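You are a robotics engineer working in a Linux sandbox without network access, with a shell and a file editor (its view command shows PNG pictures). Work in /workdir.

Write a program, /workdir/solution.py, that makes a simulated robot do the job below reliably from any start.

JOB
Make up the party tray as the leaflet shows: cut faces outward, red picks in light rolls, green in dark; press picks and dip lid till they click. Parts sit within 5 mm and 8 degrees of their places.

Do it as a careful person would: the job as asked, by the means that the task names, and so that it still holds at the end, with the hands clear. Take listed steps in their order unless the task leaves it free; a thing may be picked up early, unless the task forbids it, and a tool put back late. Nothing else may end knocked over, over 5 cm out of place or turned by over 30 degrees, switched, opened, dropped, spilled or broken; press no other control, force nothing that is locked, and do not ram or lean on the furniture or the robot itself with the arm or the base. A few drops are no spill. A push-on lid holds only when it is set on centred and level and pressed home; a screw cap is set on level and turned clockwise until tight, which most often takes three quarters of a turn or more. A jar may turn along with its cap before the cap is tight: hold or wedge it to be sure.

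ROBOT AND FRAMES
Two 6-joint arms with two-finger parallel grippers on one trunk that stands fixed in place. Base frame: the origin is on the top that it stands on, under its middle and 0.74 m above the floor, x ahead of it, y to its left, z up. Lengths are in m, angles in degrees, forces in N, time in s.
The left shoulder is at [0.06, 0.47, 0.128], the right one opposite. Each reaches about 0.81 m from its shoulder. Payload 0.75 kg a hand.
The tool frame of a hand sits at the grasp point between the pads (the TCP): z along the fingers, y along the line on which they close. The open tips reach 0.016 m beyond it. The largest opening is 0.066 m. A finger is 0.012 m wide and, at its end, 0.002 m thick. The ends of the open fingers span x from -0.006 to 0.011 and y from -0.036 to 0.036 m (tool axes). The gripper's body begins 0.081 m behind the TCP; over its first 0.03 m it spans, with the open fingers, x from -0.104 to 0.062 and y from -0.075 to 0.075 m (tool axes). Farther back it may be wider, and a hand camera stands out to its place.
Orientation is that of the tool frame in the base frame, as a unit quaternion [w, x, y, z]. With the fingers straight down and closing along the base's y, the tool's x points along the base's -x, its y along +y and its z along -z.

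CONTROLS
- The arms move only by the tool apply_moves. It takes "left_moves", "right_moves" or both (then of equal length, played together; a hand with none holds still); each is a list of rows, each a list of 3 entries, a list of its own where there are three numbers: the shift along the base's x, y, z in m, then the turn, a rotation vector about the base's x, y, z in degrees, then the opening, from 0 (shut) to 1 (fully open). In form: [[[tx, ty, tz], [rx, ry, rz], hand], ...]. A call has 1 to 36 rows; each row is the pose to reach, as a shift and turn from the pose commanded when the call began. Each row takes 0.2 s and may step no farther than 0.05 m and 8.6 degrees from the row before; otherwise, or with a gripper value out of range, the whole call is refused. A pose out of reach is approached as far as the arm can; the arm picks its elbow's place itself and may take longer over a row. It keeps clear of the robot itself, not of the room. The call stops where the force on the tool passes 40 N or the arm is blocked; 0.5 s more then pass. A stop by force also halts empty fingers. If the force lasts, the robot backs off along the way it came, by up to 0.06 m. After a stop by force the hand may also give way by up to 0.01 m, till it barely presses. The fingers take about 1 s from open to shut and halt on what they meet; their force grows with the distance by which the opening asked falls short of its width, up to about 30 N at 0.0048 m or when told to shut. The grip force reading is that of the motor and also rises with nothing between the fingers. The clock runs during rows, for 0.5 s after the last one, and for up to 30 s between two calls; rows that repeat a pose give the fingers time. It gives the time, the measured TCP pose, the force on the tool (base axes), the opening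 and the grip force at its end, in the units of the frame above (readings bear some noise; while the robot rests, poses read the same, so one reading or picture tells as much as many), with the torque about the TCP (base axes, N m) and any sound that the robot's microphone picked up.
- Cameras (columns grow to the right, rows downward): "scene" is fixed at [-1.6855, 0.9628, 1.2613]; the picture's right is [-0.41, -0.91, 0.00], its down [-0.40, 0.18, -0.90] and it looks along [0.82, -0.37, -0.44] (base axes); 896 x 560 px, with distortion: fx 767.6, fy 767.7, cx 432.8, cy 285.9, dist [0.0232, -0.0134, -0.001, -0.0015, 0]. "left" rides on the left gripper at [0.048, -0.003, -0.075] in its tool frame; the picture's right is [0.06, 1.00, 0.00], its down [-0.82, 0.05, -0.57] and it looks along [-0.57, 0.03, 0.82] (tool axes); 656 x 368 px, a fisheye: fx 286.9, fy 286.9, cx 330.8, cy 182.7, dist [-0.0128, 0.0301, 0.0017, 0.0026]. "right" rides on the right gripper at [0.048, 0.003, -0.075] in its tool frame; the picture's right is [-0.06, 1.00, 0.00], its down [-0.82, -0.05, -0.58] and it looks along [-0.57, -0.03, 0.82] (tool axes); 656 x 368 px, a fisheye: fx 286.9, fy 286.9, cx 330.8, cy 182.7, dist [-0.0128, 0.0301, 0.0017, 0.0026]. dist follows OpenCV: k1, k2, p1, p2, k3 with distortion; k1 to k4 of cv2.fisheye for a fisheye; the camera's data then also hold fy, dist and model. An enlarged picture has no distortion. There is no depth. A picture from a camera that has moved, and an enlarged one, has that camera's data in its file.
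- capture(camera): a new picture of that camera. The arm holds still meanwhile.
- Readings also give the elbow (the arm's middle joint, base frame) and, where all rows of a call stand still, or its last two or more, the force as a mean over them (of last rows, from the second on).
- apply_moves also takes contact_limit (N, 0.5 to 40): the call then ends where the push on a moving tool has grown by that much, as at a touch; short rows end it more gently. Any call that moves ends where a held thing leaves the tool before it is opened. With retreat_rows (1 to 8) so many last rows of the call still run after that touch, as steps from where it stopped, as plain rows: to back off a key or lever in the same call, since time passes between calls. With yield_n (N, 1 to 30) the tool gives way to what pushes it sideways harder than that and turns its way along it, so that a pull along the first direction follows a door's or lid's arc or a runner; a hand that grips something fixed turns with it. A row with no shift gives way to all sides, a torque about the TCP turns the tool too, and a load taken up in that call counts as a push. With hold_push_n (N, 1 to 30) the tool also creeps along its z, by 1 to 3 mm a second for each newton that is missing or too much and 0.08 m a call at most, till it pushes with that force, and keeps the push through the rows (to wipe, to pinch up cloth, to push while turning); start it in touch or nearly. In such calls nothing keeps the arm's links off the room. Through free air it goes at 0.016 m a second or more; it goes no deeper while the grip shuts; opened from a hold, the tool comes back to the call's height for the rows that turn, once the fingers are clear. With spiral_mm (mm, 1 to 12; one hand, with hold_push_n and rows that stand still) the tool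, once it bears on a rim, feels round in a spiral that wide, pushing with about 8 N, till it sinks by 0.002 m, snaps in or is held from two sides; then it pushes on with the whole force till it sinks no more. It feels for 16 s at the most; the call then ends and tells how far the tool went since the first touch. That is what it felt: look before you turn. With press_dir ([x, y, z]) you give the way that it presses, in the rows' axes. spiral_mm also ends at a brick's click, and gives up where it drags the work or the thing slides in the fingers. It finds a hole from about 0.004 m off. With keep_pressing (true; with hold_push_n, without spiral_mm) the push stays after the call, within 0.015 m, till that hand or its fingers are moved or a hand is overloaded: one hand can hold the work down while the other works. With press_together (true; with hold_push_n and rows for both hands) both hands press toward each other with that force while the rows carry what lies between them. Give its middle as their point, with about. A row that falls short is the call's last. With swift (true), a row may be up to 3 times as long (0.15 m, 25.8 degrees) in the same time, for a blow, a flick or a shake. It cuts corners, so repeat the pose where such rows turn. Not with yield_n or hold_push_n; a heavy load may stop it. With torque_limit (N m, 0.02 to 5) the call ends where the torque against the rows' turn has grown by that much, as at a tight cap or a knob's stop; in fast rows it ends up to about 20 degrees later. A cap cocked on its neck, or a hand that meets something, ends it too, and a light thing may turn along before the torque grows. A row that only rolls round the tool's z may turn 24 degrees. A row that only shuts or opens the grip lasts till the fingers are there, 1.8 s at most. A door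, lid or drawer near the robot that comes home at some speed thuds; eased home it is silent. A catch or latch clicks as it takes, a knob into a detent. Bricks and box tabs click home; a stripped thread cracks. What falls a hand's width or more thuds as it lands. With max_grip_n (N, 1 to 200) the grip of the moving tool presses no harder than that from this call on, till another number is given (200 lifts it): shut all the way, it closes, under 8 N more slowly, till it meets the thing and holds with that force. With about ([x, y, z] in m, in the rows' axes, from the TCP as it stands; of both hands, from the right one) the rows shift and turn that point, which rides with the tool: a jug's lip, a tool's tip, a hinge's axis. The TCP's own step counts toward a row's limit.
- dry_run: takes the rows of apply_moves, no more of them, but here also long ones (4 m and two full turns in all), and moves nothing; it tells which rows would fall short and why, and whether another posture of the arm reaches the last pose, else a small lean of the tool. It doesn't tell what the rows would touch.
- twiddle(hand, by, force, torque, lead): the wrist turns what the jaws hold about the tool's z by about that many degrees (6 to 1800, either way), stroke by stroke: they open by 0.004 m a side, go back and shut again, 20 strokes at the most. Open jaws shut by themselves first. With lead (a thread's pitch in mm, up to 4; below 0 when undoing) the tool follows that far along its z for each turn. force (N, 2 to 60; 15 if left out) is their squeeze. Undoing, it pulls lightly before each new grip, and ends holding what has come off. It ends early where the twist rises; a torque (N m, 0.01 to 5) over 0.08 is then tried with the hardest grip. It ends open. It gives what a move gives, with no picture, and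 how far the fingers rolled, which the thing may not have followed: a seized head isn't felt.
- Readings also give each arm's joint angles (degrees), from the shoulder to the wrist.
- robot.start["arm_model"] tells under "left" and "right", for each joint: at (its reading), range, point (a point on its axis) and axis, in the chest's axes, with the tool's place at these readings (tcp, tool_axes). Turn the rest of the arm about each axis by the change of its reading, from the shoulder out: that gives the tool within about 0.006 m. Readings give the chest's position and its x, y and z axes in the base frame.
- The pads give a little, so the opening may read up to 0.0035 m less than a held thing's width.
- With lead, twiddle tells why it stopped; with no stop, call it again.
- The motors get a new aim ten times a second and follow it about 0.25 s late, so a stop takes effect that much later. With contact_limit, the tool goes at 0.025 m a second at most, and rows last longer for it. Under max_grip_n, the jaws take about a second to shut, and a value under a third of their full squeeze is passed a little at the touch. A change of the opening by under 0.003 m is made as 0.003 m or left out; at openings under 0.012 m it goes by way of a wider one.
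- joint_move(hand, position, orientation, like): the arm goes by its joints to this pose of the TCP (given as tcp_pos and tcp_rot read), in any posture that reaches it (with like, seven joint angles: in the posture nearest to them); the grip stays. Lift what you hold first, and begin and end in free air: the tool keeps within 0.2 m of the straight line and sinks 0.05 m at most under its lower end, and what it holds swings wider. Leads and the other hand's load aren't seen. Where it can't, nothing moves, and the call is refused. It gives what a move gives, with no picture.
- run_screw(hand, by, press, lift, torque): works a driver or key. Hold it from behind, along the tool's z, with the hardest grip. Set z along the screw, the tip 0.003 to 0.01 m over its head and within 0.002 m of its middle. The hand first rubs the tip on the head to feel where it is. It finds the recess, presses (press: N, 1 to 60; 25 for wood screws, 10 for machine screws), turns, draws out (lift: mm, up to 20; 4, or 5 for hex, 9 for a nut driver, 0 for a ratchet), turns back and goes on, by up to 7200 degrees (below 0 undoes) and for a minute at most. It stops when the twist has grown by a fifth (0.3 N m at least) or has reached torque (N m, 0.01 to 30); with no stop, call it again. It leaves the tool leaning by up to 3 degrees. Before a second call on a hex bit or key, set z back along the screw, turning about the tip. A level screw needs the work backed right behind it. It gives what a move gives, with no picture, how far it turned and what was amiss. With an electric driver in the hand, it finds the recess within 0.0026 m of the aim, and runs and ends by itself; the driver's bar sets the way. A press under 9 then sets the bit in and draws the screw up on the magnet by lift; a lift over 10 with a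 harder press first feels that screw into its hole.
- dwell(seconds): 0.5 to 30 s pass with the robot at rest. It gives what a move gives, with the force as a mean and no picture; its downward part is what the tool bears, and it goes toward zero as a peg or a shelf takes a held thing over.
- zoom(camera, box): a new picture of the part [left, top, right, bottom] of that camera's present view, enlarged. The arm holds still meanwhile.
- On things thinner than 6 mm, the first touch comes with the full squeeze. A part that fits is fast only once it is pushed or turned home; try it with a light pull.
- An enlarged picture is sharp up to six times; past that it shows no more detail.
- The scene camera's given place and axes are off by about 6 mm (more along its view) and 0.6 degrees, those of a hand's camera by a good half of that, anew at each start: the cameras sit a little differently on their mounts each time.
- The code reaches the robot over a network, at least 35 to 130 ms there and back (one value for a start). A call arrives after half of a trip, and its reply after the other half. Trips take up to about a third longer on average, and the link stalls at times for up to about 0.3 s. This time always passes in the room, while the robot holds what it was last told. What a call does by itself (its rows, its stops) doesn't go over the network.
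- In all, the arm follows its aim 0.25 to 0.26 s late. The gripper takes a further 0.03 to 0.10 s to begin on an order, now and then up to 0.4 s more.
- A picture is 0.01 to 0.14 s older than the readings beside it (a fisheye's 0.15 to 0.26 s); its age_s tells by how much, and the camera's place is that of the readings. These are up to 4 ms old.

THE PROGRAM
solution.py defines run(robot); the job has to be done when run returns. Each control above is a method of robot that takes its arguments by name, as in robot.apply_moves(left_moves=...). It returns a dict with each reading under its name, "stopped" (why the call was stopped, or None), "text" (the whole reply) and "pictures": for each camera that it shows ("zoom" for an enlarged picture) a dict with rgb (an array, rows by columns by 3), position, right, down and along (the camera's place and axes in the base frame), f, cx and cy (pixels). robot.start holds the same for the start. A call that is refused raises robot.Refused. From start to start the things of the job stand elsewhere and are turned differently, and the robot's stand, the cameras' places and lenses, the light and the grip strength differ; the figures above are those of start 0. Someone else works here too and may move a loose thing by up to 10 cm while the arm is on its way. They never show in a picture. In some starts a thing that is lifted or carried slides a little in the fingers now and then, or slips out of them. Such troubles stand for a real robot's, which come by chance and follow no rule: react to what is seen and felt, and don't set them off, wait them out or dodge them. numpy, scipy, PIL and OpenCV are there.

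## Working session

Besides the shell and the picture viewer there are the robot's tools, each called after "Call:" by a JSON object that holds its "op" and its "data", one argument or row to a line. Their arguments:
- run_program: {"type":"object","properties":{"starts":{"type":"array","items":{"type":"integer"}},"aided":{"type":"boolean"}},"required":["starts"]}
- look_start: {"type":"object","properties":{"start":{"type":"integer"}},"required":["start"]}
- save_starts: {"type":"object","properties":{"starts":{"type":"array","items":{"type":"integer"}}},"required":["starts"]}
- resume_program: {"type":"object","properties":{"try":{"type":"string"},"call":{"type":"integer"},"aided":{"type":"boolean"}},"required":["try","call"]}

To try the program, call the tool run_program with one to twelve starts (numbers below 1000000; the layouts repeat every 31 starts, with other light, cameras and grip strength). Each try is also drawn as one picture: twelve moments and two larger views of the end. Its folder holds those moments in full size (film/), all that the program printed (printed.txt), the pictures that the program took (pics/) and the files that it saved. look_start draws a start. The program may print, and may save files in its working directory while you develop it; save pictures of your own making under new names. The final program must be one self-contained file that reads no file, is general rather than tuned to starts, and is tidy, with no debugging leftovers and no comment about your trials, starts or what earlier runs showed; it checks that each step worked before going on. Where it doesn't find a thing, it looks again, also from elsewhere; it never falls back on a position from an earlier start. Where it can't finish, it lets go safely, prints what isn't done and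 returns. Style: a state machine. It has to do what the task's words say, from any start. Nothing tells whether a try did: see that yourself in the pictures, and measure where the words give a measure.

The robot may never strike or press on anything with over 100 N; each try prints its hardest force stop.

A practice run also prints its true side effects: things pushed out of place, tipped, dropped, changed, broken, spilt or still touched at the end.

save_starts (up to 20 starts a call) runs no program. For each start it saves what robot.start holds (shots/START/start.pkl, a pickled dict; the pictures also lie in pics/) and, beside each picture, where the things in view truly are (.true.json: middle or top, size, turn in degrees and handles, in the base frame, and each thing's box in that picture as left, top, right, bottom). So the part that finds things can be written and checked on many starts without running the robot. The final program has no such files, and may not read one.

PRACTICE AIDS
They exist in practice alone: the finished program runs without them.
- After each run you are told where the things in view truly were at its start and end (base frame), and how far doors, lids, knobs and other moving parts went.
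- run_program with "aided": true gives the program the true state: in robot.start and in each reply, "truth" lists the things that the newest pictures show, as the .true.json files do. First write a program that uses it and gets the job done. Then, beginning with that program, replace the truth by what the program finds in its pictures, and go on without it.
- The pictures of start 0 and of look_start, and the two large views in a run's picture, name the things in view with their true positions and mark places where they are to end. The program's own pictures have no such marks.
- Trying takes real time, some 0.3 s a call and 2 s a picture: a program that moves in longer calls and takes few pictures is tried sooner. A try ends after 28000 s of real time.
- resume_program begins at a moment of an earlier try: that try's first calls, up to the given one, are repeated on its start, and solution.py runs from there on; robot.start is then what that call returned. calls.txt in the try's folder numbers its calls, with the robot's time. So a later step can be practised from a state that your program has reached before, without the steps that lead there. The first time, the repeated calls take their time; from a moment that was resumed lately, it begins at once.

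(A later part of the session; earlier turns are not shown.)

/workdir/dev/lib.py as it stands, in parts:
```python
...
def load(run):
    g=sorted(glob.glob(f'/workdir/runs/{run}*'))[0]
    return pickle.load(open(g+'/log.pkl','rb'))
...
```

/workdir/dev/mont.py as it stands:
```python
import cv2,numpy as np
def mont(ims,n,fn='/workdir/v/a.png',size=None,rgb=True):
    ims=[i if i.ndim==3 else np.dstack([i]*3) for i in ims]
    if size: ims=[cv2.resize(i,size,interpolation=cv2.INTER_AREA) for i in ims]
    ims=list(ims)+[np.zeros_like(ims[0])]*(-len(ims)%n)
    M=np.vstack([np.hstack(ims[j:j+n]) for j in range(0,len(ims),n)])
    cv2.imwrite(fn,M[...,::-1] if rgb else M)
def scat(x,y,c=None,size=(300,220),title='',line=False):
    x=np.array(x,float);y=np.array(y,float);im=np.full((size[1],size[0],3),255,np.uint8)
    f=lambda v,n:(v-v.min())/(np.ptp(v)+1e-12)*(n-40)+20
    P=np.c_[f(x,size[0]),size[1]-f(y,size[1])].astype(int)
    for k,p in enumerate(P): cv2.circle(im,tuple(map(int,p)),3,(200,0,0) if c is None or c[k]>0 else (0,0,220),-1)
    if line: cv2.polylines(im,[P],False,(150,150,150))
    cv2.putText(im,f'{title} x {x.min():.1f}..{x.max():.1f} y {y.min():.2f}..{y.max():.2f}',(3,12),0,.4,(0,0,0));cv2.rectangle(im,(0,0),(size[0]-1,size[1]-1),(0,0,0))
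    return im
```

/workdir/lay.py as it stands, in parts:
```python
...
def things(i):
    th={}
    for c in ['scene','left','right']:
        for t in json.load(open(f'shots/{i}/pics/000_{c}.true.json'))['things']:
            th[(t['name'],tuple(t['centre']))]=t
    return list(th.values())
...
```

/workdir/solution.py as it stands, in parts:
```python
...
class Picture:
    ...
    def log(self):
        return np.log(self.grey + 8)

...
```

```bash
cd /workdir && cat src/55_calibration.py src/60_maps.py dev/lib.py dev/devhooks.py dev/boot.py
```

```text
# ------------------------------------------------------------- calibration

TIP = np.array([0.0038, 0.0, 0.0165])
JOINT_SPREAD = np.array([1.5, 0.6, 0.8, 3, 3, 4]) * DEG


def seat_camera(arm, pictures):
    """Find where the camera sits from the outline of the open fingers; True if they were seen."""
    brightest = np.max([picture.rgb for picture in pictures], 0)
    data = {"rgb": brightest, "f": pictures[0].f, "cx": pictures[0].centre[0], "cy": pictures[0].centre[1]}
    picture = Picture(data, np.eye(4), arm.mount, None, pictures[0].width)
    everywhere = np.ones(brightest.shape[:2], np.uint8)
    outline = ((-15.4, 3.85, -25), (-1.5, 0, 16.5), (9.2, 0, 16.5), (9.2, -0.45, 16.5), (16.1, 12.25, -15))

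    def match(pose, picture, reach):
        rows = []
        for side in (-1, 1):
            corners = apply(pose, finger_points(outline, picture.width, side))
            for k, outward in ((0, [-0.3, -side, 0]), (1, [0, -side, 0.5]), (3, [1, 0, 1])):
                along = corners[k + 1] - corners[k]
                points = corners[k] + along * np.linspace(0.12, 0.88, 12)[:, None]
                pixels, normals = picture.normals(points, unit(along), np.array(outward))
                rows.append(picture.edges(picture.grey, points, pixels, normals, reach, 1, 0.1, everywhere))
        return np.vstack(rows)

    fit = Fit(match, np.eye(4), [picture], (40, 25, 12, 6, 3, 2), [0.01] * 3 + [1e-5] * 3)
    if fit.share > 0.55:
        arm.mount = inv(fit.pose) @ arm.mount
    return fit.share > 0.55


def calibrate(arms, sightings, seated):
    """Fit joint offsets and camera mounts so that all sightings show one platter, flat on the table.

    A sighting is an arm, its joint readings and the platter's pose in its camera's frame.
    Gives the platter's pose and how far each sighting lies from it.
    """
    mounts = {arm: arm.mount for arm in arms}

    def unpack(x):
        for arm, part in zip(arms, x[3:].reshape(-1, 12)):
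            arm.offset = part[:6].copy()
            arm.mount = frame(rot(part[9:]), TIP + part[6:9]) @ shifted(mounts[arm], -TIP)
        return frame(rz(x[2]), [x[0], x[1], 0])

    def misses(x):
        pose = unpack(x)
        return np.array([between(pose, arm.pose_at(q) @ arm.mount @ seen) for arm, q, seen in sightings])

    noise = np.array([np.repeat([0.5 * MM, 0.15 * DEG], 3) * max(1, norm(seen[:3, 3]) / 0.3) ** 2 for *_, seen in sightings])
    spread = np.concatenate([[1, 1, 1]] + [np.r_[JOINT_SPREAD, np.repeat([0.0004 if seated[arm] else 0.004, 0.008], 3)] for arm in arms])
    start = np.r_[0.37, np.zeros(len(spread) - 1)]
    for loss in ("linear", "cauchy"):
        start = least_squares(lambda x: np.r_[(misses(x) / noise).ravel() / 2, x / spread / 2], start,
                              loss=loss, x_scale=np.minimum(spread, 0.05)).x
    return unpack(start), norm(misses(start)[:, :3], axis=1)


# ------------------------------------------------------- the table from above

class Overhead:
    """Maps of the table top, each merged from several pictures at one height."""

    CELL, CORNER, SIZE = 0.002, np.array([0.03, -0.62]), (365, 620)

    def __init__(self, pictures):
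        self.pictures = pictures
        self.ground = np.stack(np.meshgrid(*map(np.arange, self.SIZE)), -1) * self.CELL + self.CORNER

    def flat(self, picture, image, height):
        """The image as it falls on a level plane."""
        camera = picture.camera
        lens = np.array([[picture.f, 0, picture.centre[0]], [0, picture.f, picture.centre[1]], [0, 0, 1]])
        plane = np.c_[np.eye(3)[:, :2] * self.CELL, np.r_[self.CORNER, height] - camera[:3, 3]]
        return cv2.warpPerspective(image, lens @ camera[:3, :3].T @ plane, self.SIZE, flags=cv2.INTER_LINEAR | cv2.WARP_INVERSE_MAP)

    def worth(self, picture, height):
        """How well the picture shows each cell: 0 where it is hidden, far off or seen at a slant."""
        away = np.dstack([self.ground - picture.eye[:2], np.full(self.SIZE[::-1], height - picture.eye[2])])
        distance = norm(away, axis=2)
        fair = np.clip((-away[..., 2] / distance - 0.55) / 0.25, 0, 1) * np.clip((0.7 - distance) / 0.2, 0, 1)
        return (fair * (away @ picture.camera[:3, 2] > 0) * self.flat(picture, picture.clear, height)).astype(np.float32)

    def patches(self, tint, height, radius):
        """How fully a disc at that height shows the tint, in all pictures that see it."""
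        disc = self.disc(radius)
        total = weight = 0
        for picture in self.pictures:
            worth = self.worth(picture, height)
            total = total + worth * self.flat(picture, tint(picture), height)
            weight = weight + worth
        return cv2.filter2D(total, -1, disc / disc.sum()) / (cv2.filter2D(weight, -1, disc / disc.sum()) + 0.1)

    def rings(self, height, inner, outer):
        """How nearly the edges round each cell run in a circle with a radius between those two."""
        band = self.disc(outer)
        offsets = np.arange(len(band)) - len(band) // 2
        spoke = offsets + 1j * offsets[:, None]
        kernel = band * (np.abs(spoke) * self.CELL > inner) * np.exp(2j * np.angle(spoke))
        kernel /= np.abs(kernel).sum()
        total = weight = 0
        for picture in self.pictures:
            worth = cv2.erode(self.worth(picture, height), np.ones((7, 7)))
            flat = np.log(cv2.GaussianBlur(self.flat(picture, picture.grey, height), (0, 0), 0.7) + 8)
            slope = cv2.Sobel(flat, -1, 1, 0) + 1j * cv2.Sobel(flat, -1, 0, 1)
            total = total + worth * slope ** 2 / (np.abs(slope) ** 2 + 0.1 ** 2)
            weight = weight + worth
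        score = sum(cv2.filter2D(np.float32(part(total)), -1, np.float32(part(kernel))) for part in (np.real, np.imag))
        return score / (cv2.filter2D(weight, -1, np.float32(np.abs(kernel))) + 0.2)

    def disc(self, radius):
        offsets = np.arange(-int(radius / self.CELL), int(radius / self.CELL) + 1) * self.CELL
        return (np.hypot(offsets, offsets[:, None]) <= radius).astype(np.float32)

    def peaks(self, score, least, apart, count):
        """The best places of a map, no two of them nearer than apart."""
        score = score.copy()
        for _ in range(count):
            cell = np.unravel_index(score.argmax(), score.shape)
            if score[cell] < least:
                return
            yield self.ground[cell]
            score[norm(self.ground - self.ground[cell], axis=2) < apart] = 0


def tinted(more, less, low, high):
    """A function that marks where one colour channel of a picture outweighs another."""
    def tint(picture):
        ratio = np.log((picture.colour[..., more] + 8) / (picture.colour[..., less] + 8))
        return np.clip((ratio - low) / (high - low), 0, 1)
    return tint


def colour_balance(pictures):
    """Gains that make the grey table top grey."""
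    top = np.stack(np.meshgrid(np.linspace(0.1, 0.5, 30), np.linspace(-0.55, 0.55, 60), [0]), -1).reshape(-1, 3)
    seen = np.vstack([picture.sample(picture.rgb, picture.project(top)) * picture.sample(picture.clear, picture.project(top))[:, None]
                      for picture in pictures]).astype(np.float32)
    seen = seen[seen.min(1) > 50]
    return np.median(seen.mean(1, keepdims=True) / seen, 0).astype(np.float32)


import glob,pickle,sys,os
for _f in sorted(glob.glob('/workdir/src/[0-9]*.py')): exec(compile(open(_f).read(),_f,'exec'))
sys.path.insert(0,'/workdir/dev');sys.path.insert(0,'/workdir')
from mont import mont,scat
np.set_printoptions(suppress=True,linewidth=190,precision=3)
def mmdeg(e): return np.r_[e[:3]/MM,e[3:]/DEG].round(1)
def load(run):
    g=sorted(glob.glob(f'/workdir/runs/{run}*'))[0]
    return pickle.load(open(g+'/log.pkl','rb'))
def pic(l):
    d=dict(l['pic'])
    if isinstance(d['rgb'],bytes): d['rgb']=cv2.imdecode(np.frombuffer(d['rgb'],np.uint8),1)
    return Picture(d,l['camera']@inv(l['mount']),l['mount'],l['q'],l['width'])
def gam(im,g=.7): return (255*(im/255.)**g).astype(np.uint8)
def dots(im,uv,col=(255,0,0),r=1):
    for u in uv: cv2.circle(im,(int(u[0]*8),int(u[1]*8)),int(r*8),col,-1,cv2.LINE_AA,3)
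    return im
def contour(im,mask,col=(0,255,0)):
    cv2.drawContours(im,cv2.findContours(mask.astype(np.uint8),cv2.RETR_LIST,cv2.CHAIN_APPROX_NONE)[0],-1,col,1);return im
from lay import things as _things
def truth(i):
    cwd=os.getcwd();os.chdir('/workdir');t=_things(i%31);os.chdir(cwd);return t
class FakeRobot:
    def __init__(s,st): s.start=st
def survey(run):
    fn=f'/workdir/dev/cache/{run}.pkl';LOG,st=load(run)
    arms={s:Arm(FakeRobot(st),s) for s in('left','right')};pics={s:[pic(l) for l in LOG if l['side']==s and l['tag']=='survey'] for s in arms}
    pl=Platter()
    if not os.path.exists(fn):
        seated={a:seat_camera(a,pics[s]) for s,a in arms.items()};S=[];sh=[]
        for s,a in arms.items():
            for p in pics[s][3:]:
                p.mount=a.mount;f=pl.find(p,frame(None,[.37,0,0]),[.05]*3+[.1,.1,.2]);sh.append(round(f.share,2))
                if f.share>.55: S.append((a,p.q,inv(p.camera)@f.pose))
        pose,miss=calibrate(list(arms.values()),S,seated)
        t=[t for t in truth(int(run.split('start')[1])) if 'platter' in t['name']][0]
        print(run,list(seated.values()),sh,(miss*1e3).round(1),mmdeg(between(frame(rz((t['yaw']+90)*DEG),np.array(t['centre'])*[1,1,0]),pose))[[0,1,5]])
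        for a in arms.values(): print('   ',(a.offset/DEG).round(1),(a.mount[:3,3]*1e3).round(1))
        pickle.dump((pose,{s:(a.offset,a.mount) for s,a in arms.items()}),open(fn,'wb'))
    pl.pose,c=pickle.load(open(fn,'rb'))
    for s,a in arms.items():
        a.offset,a.mount=c[s]
        pics[s]=[Picture(dict(rgb=p.rgb,f=p.f,cx=p.centre[0],cy=p.centre[1]),a.pose_at(p.q),a.mount,p.q,p.width) for p in pics[s]]
        a.balance=colour_balance(pics[s])
        for p in pics[s]: p.balance=a.balance
    return arms,pics,pl

import pickle
LOG=[]
_f=None
def P(*a):
    global _f
    _f=_f or open('out.txt','w')
    print(*[np.round(x,4).tolist() if isinstance(x,(np.ndarray,float)) else x for x in a],file=_f,flush=True)
def keep(tag,arm,pic,**kw):
    LOG.append(dict(tag=tag,side=arm.side,pic=dict(rgb=cv2.imencode('.png',pic.rgb)[1].tobytes(),f=pic.f,cx=pic.centre[0],cy=pic.centre[1]),camera=pic.camera,q=pic.q,width=pic.width,mount=pic.mount,**kw))
    return pic
def save(robot=None):
    pickle.dump((LOG,{k:v for k,v in robot.start.items()} if robot else None),open('log.pkl','wb'))
def mmdeg(e): return np.r_[e[:3]/MM,e[3:]/DEG].round(1)
VIEWS=((0.41,0.49,0.33,40,5),(0.41,0.48,0.33,0,20),(0.26,0.50,0.33,-100,0),(0.38,0.05,0.18,-100,20),(0.40,0.17,0.29,-60,0),(0.30,0.20,0.31,-20,0),(0.24,0.08,0.30,40,0),(0.26,0.06,0.18,-30,40))
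park=lambda A:A.swing(A.station(.26,.52,.26,0,0))
def boot(robot):
    arms=Arm(robot,'left'),Arm(robot,'right');pl=Platter();S=[];seated={}
    for A in arms: park(A)
    for A in arms:
        pics=[]
        for v in VIEWS:
            A.swing(A.station(*v));pics.append(keep('survey',A,A.photograph(Arm.WIDE)))
        park(A);seated[A]=seat_camera(A,pics)
        for p in pics[3:]:
            p.mount=A.mount;f=pl.find(p,frame(None,[.37,0,0]),[.05]*3+[.1,.1,.2])
            if f.share>.55: S.append((A,p.q,inv(p.camera)@f.pose))
    pl.pose,miss=calibrate(arms,S,seated);P(miss)
    tr=[t for t in robot.start['truth'] if 'platter' in t['name']][0]
    shift=(pl.pose[:3,3]-tr['centre'])*[1,1,0]
    T={}
    for t in robot.start['truth']: T.setdefault(t['name'].split()[0],[]).append(dict(t,c=np.array(t['centre'])+shift))
    return arms[0],arms[1],pl,T
def viewpose(A,c,yaw,lean,d,ahead=15):
    R=downward(yaw*DEG,lean*DEG)
    return frame(R,c-d*R@[-np.sin(ahead*DEG),0,np.cos(ahead*DEG)]-R@A.mount[:3,3])
def hop(A,T):
    q=A.solve(T)
    if q is None: return False
    up=lambda T:A.solve(frame(T[:3,:3],[T[0,3],T[1,3],max(T[2,3],.17)]))
    for g in(up(A.pose),up(T),q):
        if g is not None: A.swing(g)
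    return True
```

View /workdir/start0/pics/000_scene.png

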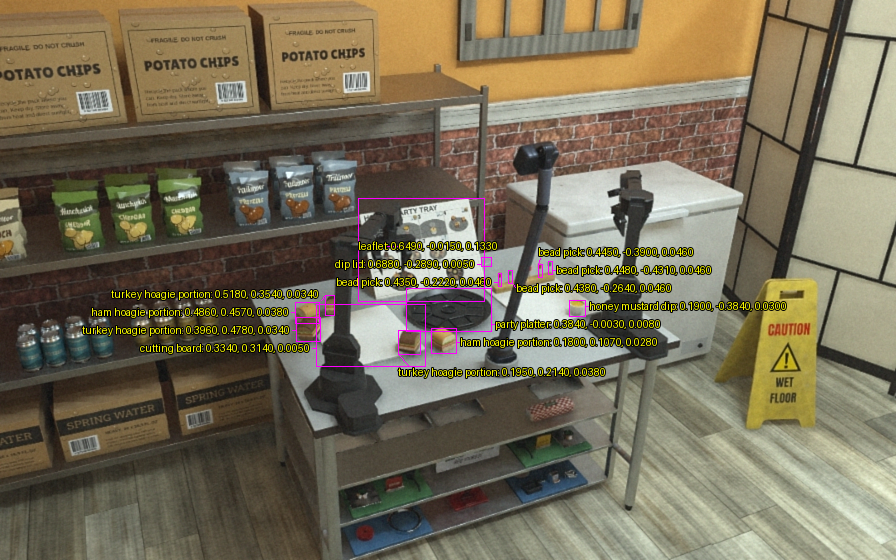

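View /workdir/v/lay.png

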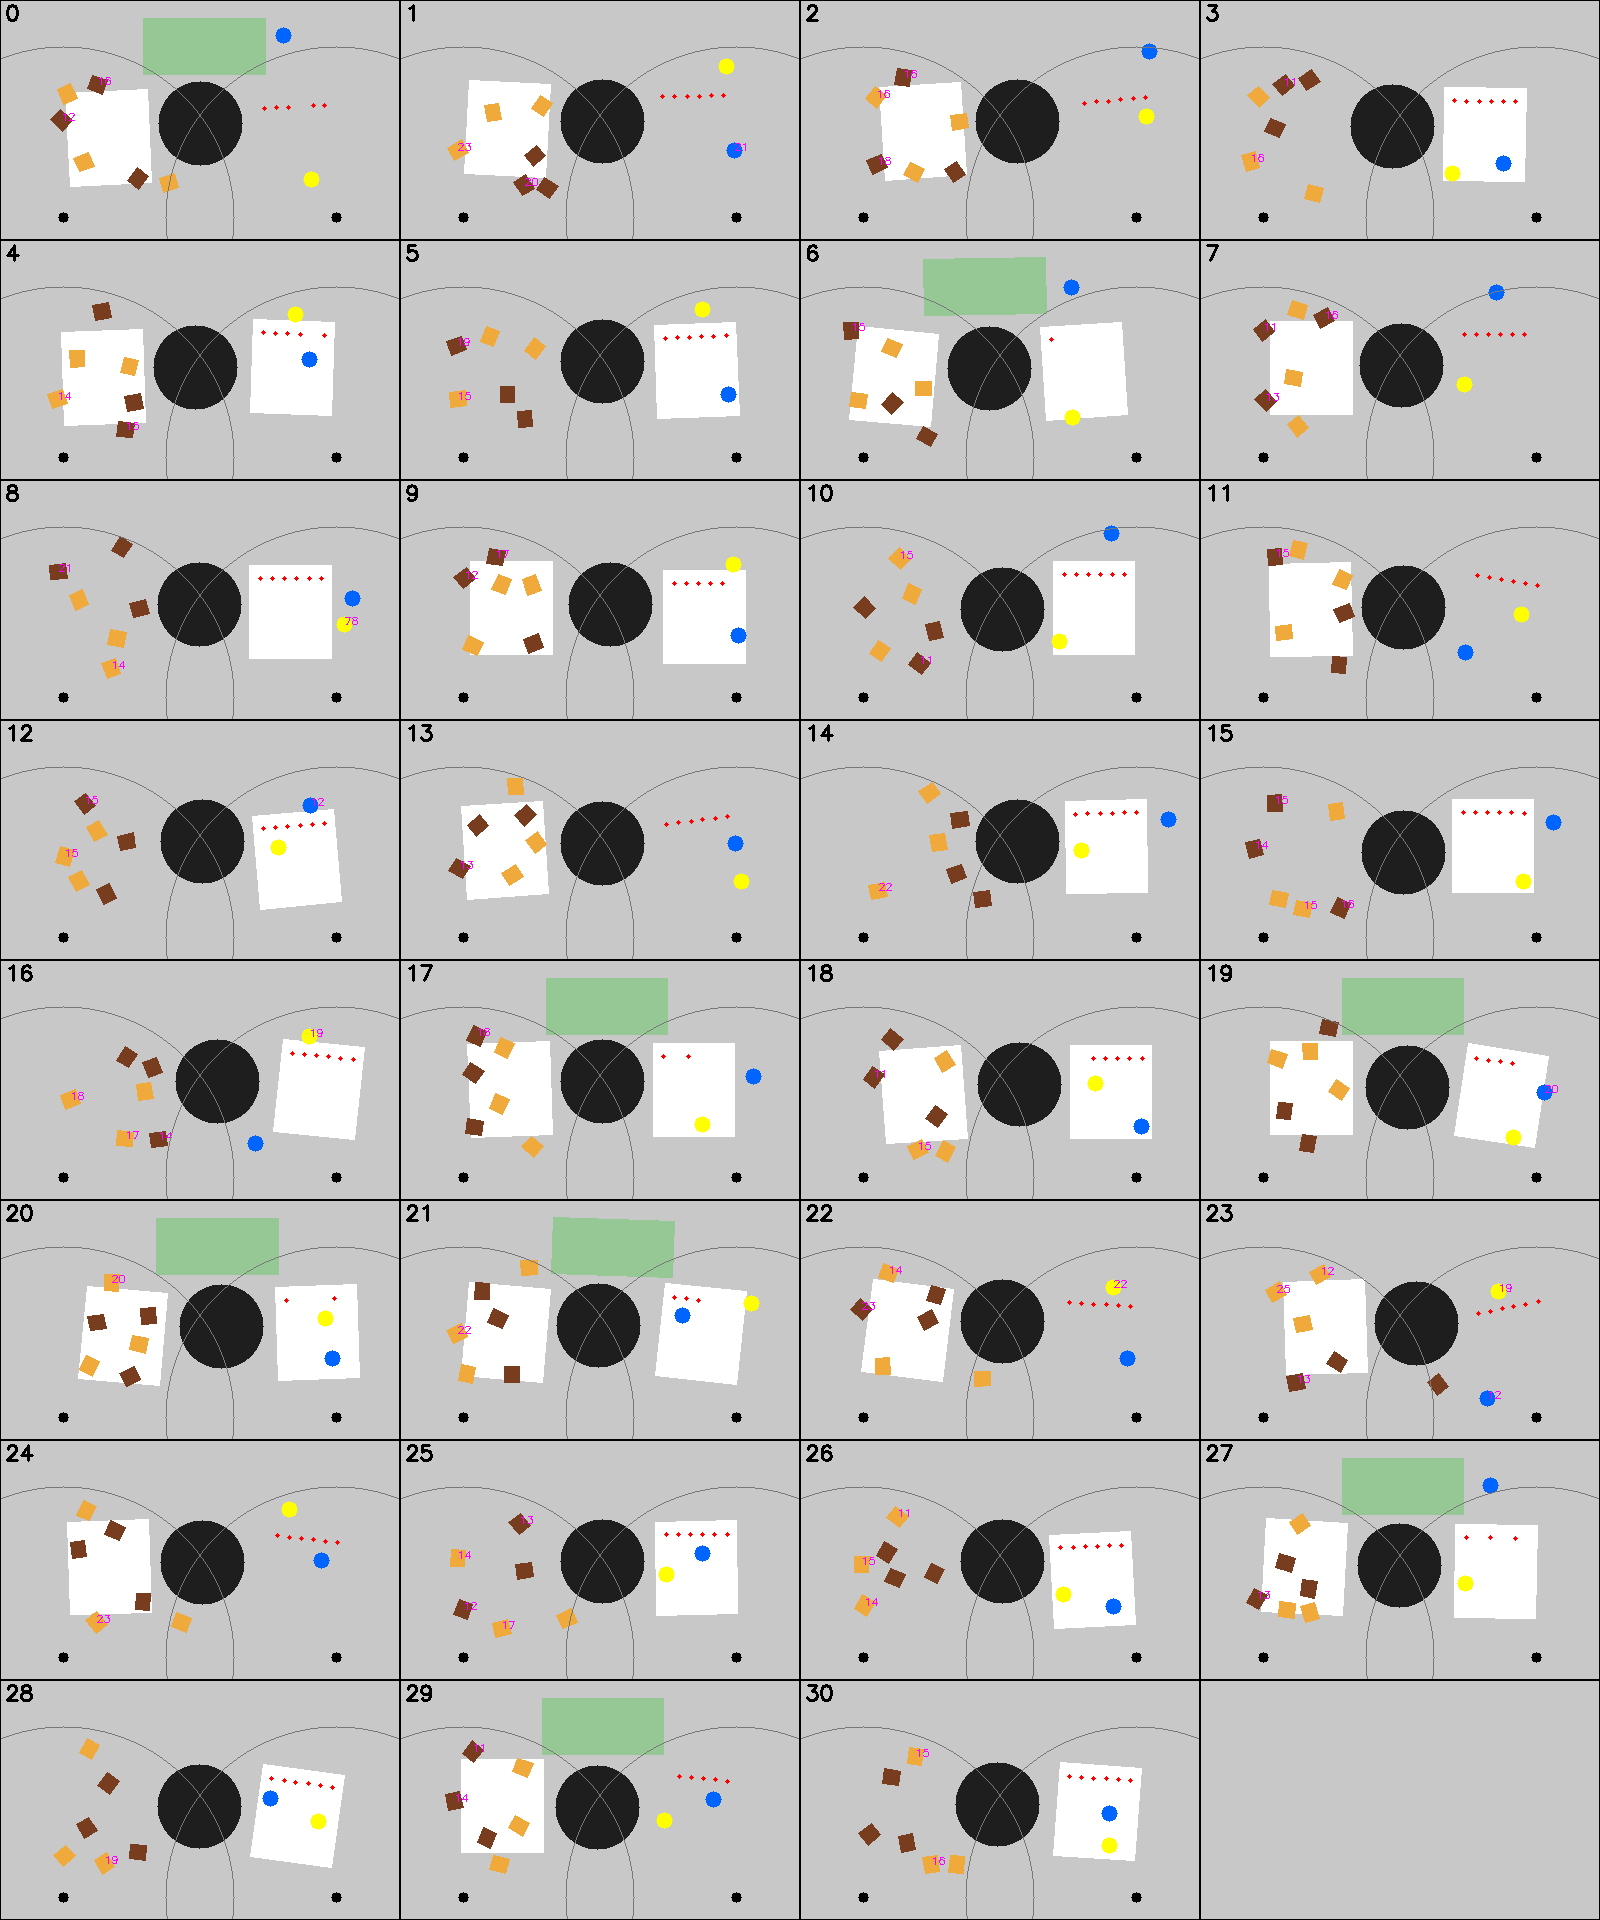

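```bash
cd /workdir && cat lay.py dev/mont.py dev/t1.py dev/t2.py; python3 -c "
import sys; sys.path.insert(0,'.')
from lay import things
for t in things(0): print(t)
"; ls runs/013_start0 runs/013_start0/* | head -60
```

```text
import json,pickle,numpy as np,cv2
def things(i):
    th={}
    for c in ['scene','left','right']:
        for t in json.load(open(f'shots/{i}/pics/000_{c}.true.json'))['things']:
            th[(t['name'],tuple(t['centre']))]=t
    return list(th.values())
if __name__=='__main__':
  ims=[]
  S=290
  for i in range(32):
    im=np.full((240,400,3),200,np.uint8)
    P=lambda p:(int(200-p[1]*S),int(235-p[0]*S))
    if i<31:
      for t in sorted(things(i),key=lambda t:-t['size'][0]):
        c=np.array(t['centre'][:2]);a=np.radians(t['yaw']);R=np.array([[np.cos(a),-np.sin(a)],[np.sin(a),np.cos(a)]])
        col={'party':(30,30,30),'ham h':(60,170,240),'turke':(30,60,120),'honey':(0,255,255),'bead ':(0,0,255),'dip l':(255,100,0),'cutti':(255,255,255),'leafl':(150,200,150)}[t['name'][:5]]
        if t['name'][:5] in('party','honey','dip l','bead '): cv2.circle(im,P(c),int(t['size'][0]/2*S+.5),col,-1)
        else: cv2.fillPoly(im,[np.array([P(c+R@(np.array(t['size'][:2])/2*s)) for s in([1,1],[1,-1],[-1,-1],[-1,1])])],col)
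        if t['tilt']>3: cv2.putText(im,str(t['tilt']),P(c),0,.35,(255,0,255),1)
      for y in(.47,-.47): cv2.circle(im,P((.06,y)),5,(0,0,0),-1); cv2.circle(im,P((.06,y)),int(.59*S),(120,120,120),1)
      cv2.putText(im,str(i),(5,20),0,.7,(0,0,0),2)
    cv2.rectangle(im,(0,0),(399,239),(0,0,0),1)
    ims.append(im)
  cv2.imwrite('v/a.png',np.vstack([np.hstack(ims[j:j+4]) for j in range(0,32,4)]))
import cv2,numpy as np
def mont(ims,n,fn='/workdir/v/a.png',size=None,rgb=True):
    ims=[i if i.ndim==3 else np.dstack([i]*3) for i in ims]
    if size: ims=[cv2.resize(i,size,interpolation=cv2.INTER_AREA) for i in ims]
    ims=list(ims)+[np.zeros_like(ims[0])]*(-len(ims)%n)
    M=np.vstack([np.hstack(ims[j:j+n]) for j in range(0,len(ims),n)])
    cv2.imwrite(fn,M[...,::-1] if rgb else M)
def scat(x,y,c=None,size=(300,220),title='',line=False):
    x=np.array(x,float);y=np.array(y,float);im=np.full((size[1],size[0],3),255,np.uint8)
    f=lambda v,n:(v-v.min())/(np.ptp(v)+1e-12)*(n-40)+20
    P=np.c_[f(x,size[0]),size[1]-f(y,size[1])].astype(int)
    for k,p in enumerate(P): cv2.circle(im,tuple(map(int,p)),3,(200,0,0) if c is None or c[k]>0 else (0,0,220),-1)
    if line: cv2.polylines(im,[P],False,(150,150,150))
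    cv2.putText(im,f'{title} x {x.min():.1f}..{x.max():.1f} y {y.min():.2f}..{y.max():.2f}',(3,12),0,.4,(0,0,0));cv2.rectangle(im,(0,0),(size[0]-1,size[1]-1),(0,0,0))
    return im
exec(open('/workdir/dev/lib.py').read())
ims=[]
show=lambda m:np.ascontiguousarray((np.clip(m,0,1)*255).astype(np.uint8).swapaxes(0,1)[::-1,::-1])
for i in(0,1,8,23,26):
    arms,pics,pl=survey(f'013_start{i}');O=Overhead(pics['left']+pics['right']);t=time.time()
    W=[O.worth(p,.005) for p in O.pictures]
    mos=sum(O.flat(p,p.colour,.005)*w[...,None] for p,w in zip(O.pictures,W))/(sum(W)[...,None]+1e-3)
    a=O.patches(tinted(0,2,.22,.42),.045,.02);b=O.patches(tinted(1,2,.8,1.1),.04,.016);r=O.patches(tinted(0,1,.6,.9),.073,.005);g=O.patches(tinted(1,0,.3,.55),.073,.005)
    c=O.rings(.008,.025,.032);d=O.rings(.025,.018,.032);print(time.time()-t)
    ims+=[show(mos/255),show(np.dstack([a,np.maximum(b,g),np.maximum(r,g)])),show(np.dstack([c,d,d])*2)]
mont(ims,3)
exec(open('/workdir/dev/lib.py').read())
for i,A,S,t,c in pickle.load(open('s13.pkl','rb')):
    K={}
    for s in A: K[s]=Linkage.__new__(Linkage);K[s].__dict__=A[s][0]
    noise=np.array([np.repeat([0.5*MM,0.15*DEG],3)*max(1,norm(z[:3,3])/0.3)**2 for *_,z in S])
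    def miss(x):
        O=frame(rz(x[2]+(t['yaw']+90)*DEG),[x[0]+t['centre'][0],x[1]+t['centre'][1],0]);pa=dict(zip(A,x[3:].reshape(2,12)))
        return np.array([between(O,K[s].forward(q+pa[s][:6])@frame(rot(pa[s][9:]),TIP+pa[s][6:9])@shifted(A[s][1],-TIP)@z) for s,q,z in S])
    for pp,j23 in((1,.05),(1,.006),(.0003,.05)):
        sp=np.r_[pp,pp,1,np.tile([.03,j23,j23,.05,.05,.07,.0004,.0004,.0004,.008,.008,.008],2)]
        r=least_squares(lambda x:np.r_[(miss(x)/noise).ravel(),x/sp]/2,np.zeros(27),x_scale=np.minimum(sp,.05));x=r.x
        print(i,len(S),'cost %.1f'%(r.cost*8),(x[:2]*1e3).round(1),(x[3:9]/DEG).round(1),(x[15:21]/DEG).round(1),np.round(c,4) if pp<1 else '')
{'name': 'party platter', 'centre': [0.384, -0.003, 0.008], 'size': [0.292, 0.292, 0.016], 'yaw': -87.0, 'tilt': 0, 'foot_top_z': [0.0, 0.016], 'box': [660, 150, 670, 216]}
{'name': 'ham hoagie portion', 'centre': [0.251, 0.4, 0.038], 'size': [0.056, 0.05, 0.056], 'yaw': -69.0, 'tilt': 0, 'foot_top_z': [0.01, 0.066]}
{'name': 'turkey hoagie portion', 'centre': [0.518, 0.354, 0.034], 'size': [0.056, 0.05, 0.056], 'yaw': 69.0, 'tilt': 16, 'foot_top_z': [0.0, 0.068]}
{'name': 'ham hoagie portion', 'centre': [0.486, 0.457, 0.038], 'size': [0.056, 0.05, 0.056], 'yaw': -157.0, 'tilt': 0, 'foot_top_z': [0.01, 0.066]}
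{'name': 'turkey hoagie portion', 'centre': [0.195, 0.214, 0.038], 'size': [0.056, 0.05, 0.056], 'yaw': -40.0, 'tilt': 0, 'foot_top_z': [0.01, 0.066]}
{'name': 'ham hoagie portion', 'centre': [0.18, 0.107, 0.028], 'size': [0.056, 0.05, 0.056], 'yaw': -72.0, 'tilt': 0, 'foot_top_z': [0.0, 0.056]}
{'name': 'turkey hoagie portion', 'centre': [0.396, 0.478, 0.034], 'size': [0.056, 0.05, 0.056], 'yaw': -133.0, 'tilt': 12, 'foot_top_z': [-0.001, 0.07]}
{'name': 'honey mustard dip', 'centre': [0.19, -0.384, 0.03], 'size': [0.052, 0.052, 0.04], 'yaw': 146.0, 'tilt': 0, 'foot_top_z': [0.01, 0.05], 'box': [594, -65, 640, -4]}
{'name': 'bead pick', 'centre': [0.435, -0.222, 0.046], 'size': [0.013, 0.013, 0.072], 'yaw': -87.0, 'tilt': 2, 'foot_top_z': [0.01, 0.082], 'box': [648, 175, 671, 199]}
{'name': 'bead pick', 'centre': [0.438, -0.264, 0.046], 'size': [0.013, 0.013, 0.072], 'yaw': -87.0, 'tilt': 2, 'foot_top_z': [0.01, 0.082], 'box': [645, 185, 660, 200]}
{'name': 'bead pick', 'centre': [0.44, -0.306, 0.046], 'size': [0.013, 0.013, 0.072], 'yaw': -87.0, 'tilt': 2, 'foot_top_z': [0.01, 0.082]}
{'name': 'bead pick', 'centre': [0.445, -0.39, 0.046], 'size': [0.013, 0.013, 0.072], 'yaw': -87.0, 'tilt': 2, 'foot_top_z': [0.01, 0.082]}
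{'name': 'bead pick', 'centre': [0.448, -0.431, 0.046], 'size': [0.013, 0.013, 0.072], 'yaw': -87.0, 'tilt': 2, 'foot_top_z': [0.01, 0.082]}
{'name': 'dip lid', 'centre': [0.688, -0.289, 0.005], 'size': [0.058, 0.058, 0.01], 'yaw': 152.0, 'tilt': 0, 'foot_top_z': [0.0, 0.01], 'box': [534, 269, 552, 292]}
{'name': 'cutting board', 'centre': [0.334, 0.314, 0.005], 'size': [0.28, 0.32, 0.01], 'yaw': -87.0, 'tilt': 0, 'foot_top_z': [0.0, 0.01]}
{'name': 'leaflet', 'centre': [0.649, -0.015, 0.133], 'size': [0.42, 0.193, 0.265], 'yaw': -90.0, 'tilt': 0, 'foot_top_z': [0.0, 0.265], 'box': [644, 219, 670, 263]}
runs/013_start0/calls.txt
runs/013_start0/film.png
runs/013_start0/log.pkl
runs/013_start0/printed.txt
runs/013_start0/solution.py

runs/013_start0:
calls.txt
film
film.png
log.pkl
pics
printed.txt
solution.py

runs/013_start0/film:
00_0s.png
01_8s.png
02_20s.png
03_26s.png
04_33s.png
05_42s.png
06_56s.png
07_61s.png
08_67s.png
09_74s.png
10_90s.png
11_90s.png

runs/013_start0/pics:
000_left.json
000_left.png
000_right.json
000_right.png
000_scene.json
000_scene.png
005_zoom.json
005_zoom.png
008_zoom.json
008_zoom.png
011_zoom.json
011_zoom.png
014_zoom.json
014_zoom.png
016_zoom.json
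016_zoom.png
019_zoom.json
019_zoom.png
021_zoom.json
021_zoom.png
024_zoom.json
024_zoom.png
028_zoom.json
028_zoom.png
031_zoom.json
031_zoom.png
034_zoom.json
034_zoom.png
037_zoom.json
037_zoom.png
```

```bash
cd /workdir && head -12 runs/014_start3/calls.txt | cut -c1-260; tail -3 runs/014_start3/calls.txt | cut -c1-260; cat runs/014_start3/printed.txt | head; cat dev/e9.py; python3 -c "
import sys; sys.path.insert(0,'.')
from lay import things
for t in things(3): print(t)
"; python3 - <<'E'
import pickle
L,st=pickle.load(open('/workdir/runs/014_start3/log.pkl','rb'))
print(st.keys()); print(st['text'][:1500])
E
```

```text
1 4.6 s apply_moves
2 9.9 s apply_moves
3 12.9 s apply_moves
4 13.2 s zoom
5 16.5 s apply_moves
6 16.8 s zoom
7 22.1 s apply_moves
8 22.5 s zoom
9 28.1 s apply_moves
10 28.5 s zoom
11 31.9 s apply_moves
12 32.3 s zoom
238 638.0 s apply_moves
239 638.4 s zoom
240 643.0 s apply_moves
def run(robot):
    L,R,pl,T=boot(robot)
    todo=[(L,'turkey',T['turkey'][0]),(L,'ham',T['ham'][2]),(R,'cup',T['honey'][0]),(R,'lid',T['dip'][0]),(R,'pick',T['bead'][2])]
    for A,tag,t in todo:
        c=t['c']+[0,0,.01*(tag=='pick')];az=heading(c-A.links.shoulder)/DEG
        y0=wrap(t['yaw']-az,90)+az
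        for yaw,lean,d in((y0,0,.19),(y0,45,.2),(y0+90,40,.2),(y0-90,40,.2),(y0+45,25,.19),(y0-45,25,.19),(y0+150,0,.19),(y0-120,10,.19),(y0+90,0,.19)):
            M=viewpose(A,c,yaw,lean,d)
            if M[2,3]<.09 or not hop(A,M): continue
            keep(tag,A,A.photograph([250,10,410,150]),c=t['c'],yaw=t['yaw'])
        park(A)
    save(robot)
{'name': 'party platter', 'centre': [0.373, 0.026, 0.008], 'size': [0.292, 0.292, 0.016], 'yaw': -86.0, 'tilt': 0, 'foot_top_z': [0.0, 0.016], 'box': [324, -42, 572, 226]}
{'name': 'ham hoagie portion', 'centre': [0.253, 0.515, 0.035], 'size': [0.056, 0.05, 0.056], 'yaw': -163.0, 'tilt': 16, 'foot_top_z': [-0.001, 0.071]}
{'name': 'turkey hoagie portion', 'centre': [0.369, 0.432, 0.038], 'size': [0.056, 0.05, 0.056], 'yaw': -113.0, 'tilt': 0, 'foot_top_z': [0.01, 0.066], 'box': [642, 104, 670, 154]}
{'name': 'ham hoagie portion', 'centre': [0.476, 0.487, 0.038], 'size': [0.056, 0.05, 0.056], 'yaw': 43.0, 'tilt': 0, 'foot_top_z': [0.01, 0.066], 'box': [641, 165, 670, 201]}
{'name': 'turkey hoagie portion', 'centre': [0.517, 0.401, 0.034], 'size': [0.056, 0.05, 0.056], 'yaw': 131.0, 'tilt': 11, 'foot_top_z': [-0.001, 0.069]}
{'name': 'ham hoagie portion', 'centre': [0.143, 0.296, 0.028], 'size': [0.056, 0.05, 0.056], 'yaw': 74.0, 'tilt': 0, 'foot_top_z': [0.0, 0.056], 'box': [625, -39, 632, -26]}
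{'name': 'turkey hoagie portion', 'centre': [0.534, 0.313, 0.028], 'size': [0.056, 0.05, 0.056], 'yaw': -56.0, 'tilt': 0, 'foot_top_z': [0.0, 0.056]}
{'name': 'honey mustard dip', 'centre': [0.211, -0.18, 0.03], 'size': [0.052, 0.052, 0.04], 'yaw': 39.0, 'tilt': 0, 'foot_top_z': [0.01, 0.05], 'box': [199, -92, 280, -19]}
{'name': 'bead pick', 'centre': [0.463, -0.189, 0.046], 'size': [0.013, 0.013, 0.072], 'yaw': -91.0, 'tilt': 2, 'foot_top_z': [0.01, 0.082], 'box': [248, 199, 267, 235]}
{'name': 'bead pick', 'centre': [0.462, -0.231, 0.046], 'size': [0.013, 0.013, 0.072], 'yaw': -91.0, 'tilt': 2, 'foot_top_z': [0.01, 0.082], 'box': [215, 200, 231, 235]}
{'name': 'bead pick', 'centre': [0.461, -0.315, 0.046], 'size': [0.013, 0.013, 0.072], 'yaw': -91.0, 'tilt': 2, 'foot_top_z': [0.01, 0.082]}
{'name': 'bead pick', 'centre': [0.462, -0.273, 0.046], 'size': [0.013, 0.013, 0.072], 'yaw': -91.0, 'tilt': 2, 'foot_top_z': [0.01, 0.082]}
{'name': 'bead pick', 'centre': [0.461, -0.357, 0.046], 'size': [0.013, 0.013, 0.072], 'yaw': -91.0, 'tilt': 2, 'foot_top_z': [0.01, 0.082]}
{'name': 'bead pick', 'centre': [0.461, -0.399, 0.046], 'size': [0.013, 0.013, 0.072], 'yaw': -91.0, 'tilt': 2, 'foot_top_z': [0.01, 0.082]}
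{'name': 'dip lid', 'centre': [0.248, -0.357, 0.015], 'size': [0.058, 0.058, 0.01], 'yaw': 59.0, 'tilt': 0, 'foot_top_z': [0.01, 0.02], 'box': [70, -12, 134, 62]}
{'name': 'cutting board', 'centre': [0.346, -0.292, 0.016], 'size': [0.28, 0.32, 0.032], 'yaw': -91.0, 'tilt': 0, 'foot_top_z': [0.0, 0.032], 'box': [23, -75, 309, 223]}
dict_keys(['stopped', 'text', 'clock', 'left_tcp_pos', 'left_tcp_rot', 'left_force', 'left_wrist_torque', 'left_gripper_width', 'left_finger_force', 'left_joint angles', 'left_elbow', 'right_tcp_pos', 'right_tcp_rot', 'right_force', 'right_wrist_torque', 'right_gripper_width', 'right_finger_force', 'right_joint angles', 'right_elbow', 'chest position', 'chest axes', 'head pan, tilt', 'truth', 'pictures', 'arm_model'])
clock: 0.0
left_tcp_pos: [0.3131, 0.1637, 0.2637]
left_tcp_rot: [-0.004, 0.002, 1.0, 0.006]
left_force: [-0.2, -0.2, 1.1]
left_wrist_torque: [0.0, 0.02, -0.01]
left_gripper_width: 0.066
left_finger_force: 0.0
left_joint angles: [50.5, 8.7, 0.0, 72.2, 0.0, 100.0, 50.2]
left_elbow: [0.1259, 0.3902, 0.4159]
right_tcp_pos: [0.3346, -0.1108, 0.2081]
right_tcp_rot: [-0.004, -0.001, 1.0, -0.007]
right_force: [0.1, -0.4, 0.3]
right_wrist_torque: [0.0, 0.02, 0.02]
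right_gripper_width: 0.066
right_finger_force: 0.0
right_joint angles: [52.6, 19.4, 0.0, 67.4, -0.1, 94.1, 52.5]
right_elbow: [0.155, -0.3461, 0.391]
chest position: [-0.0001, 0.0, 0.128]
chest axes: [[1.0, 0.0, 0.0], [0.0, 1.0, 0.0], [0.0, 0.0, 1.0]]
head pan, tilt: [3.5, 56.0]
```

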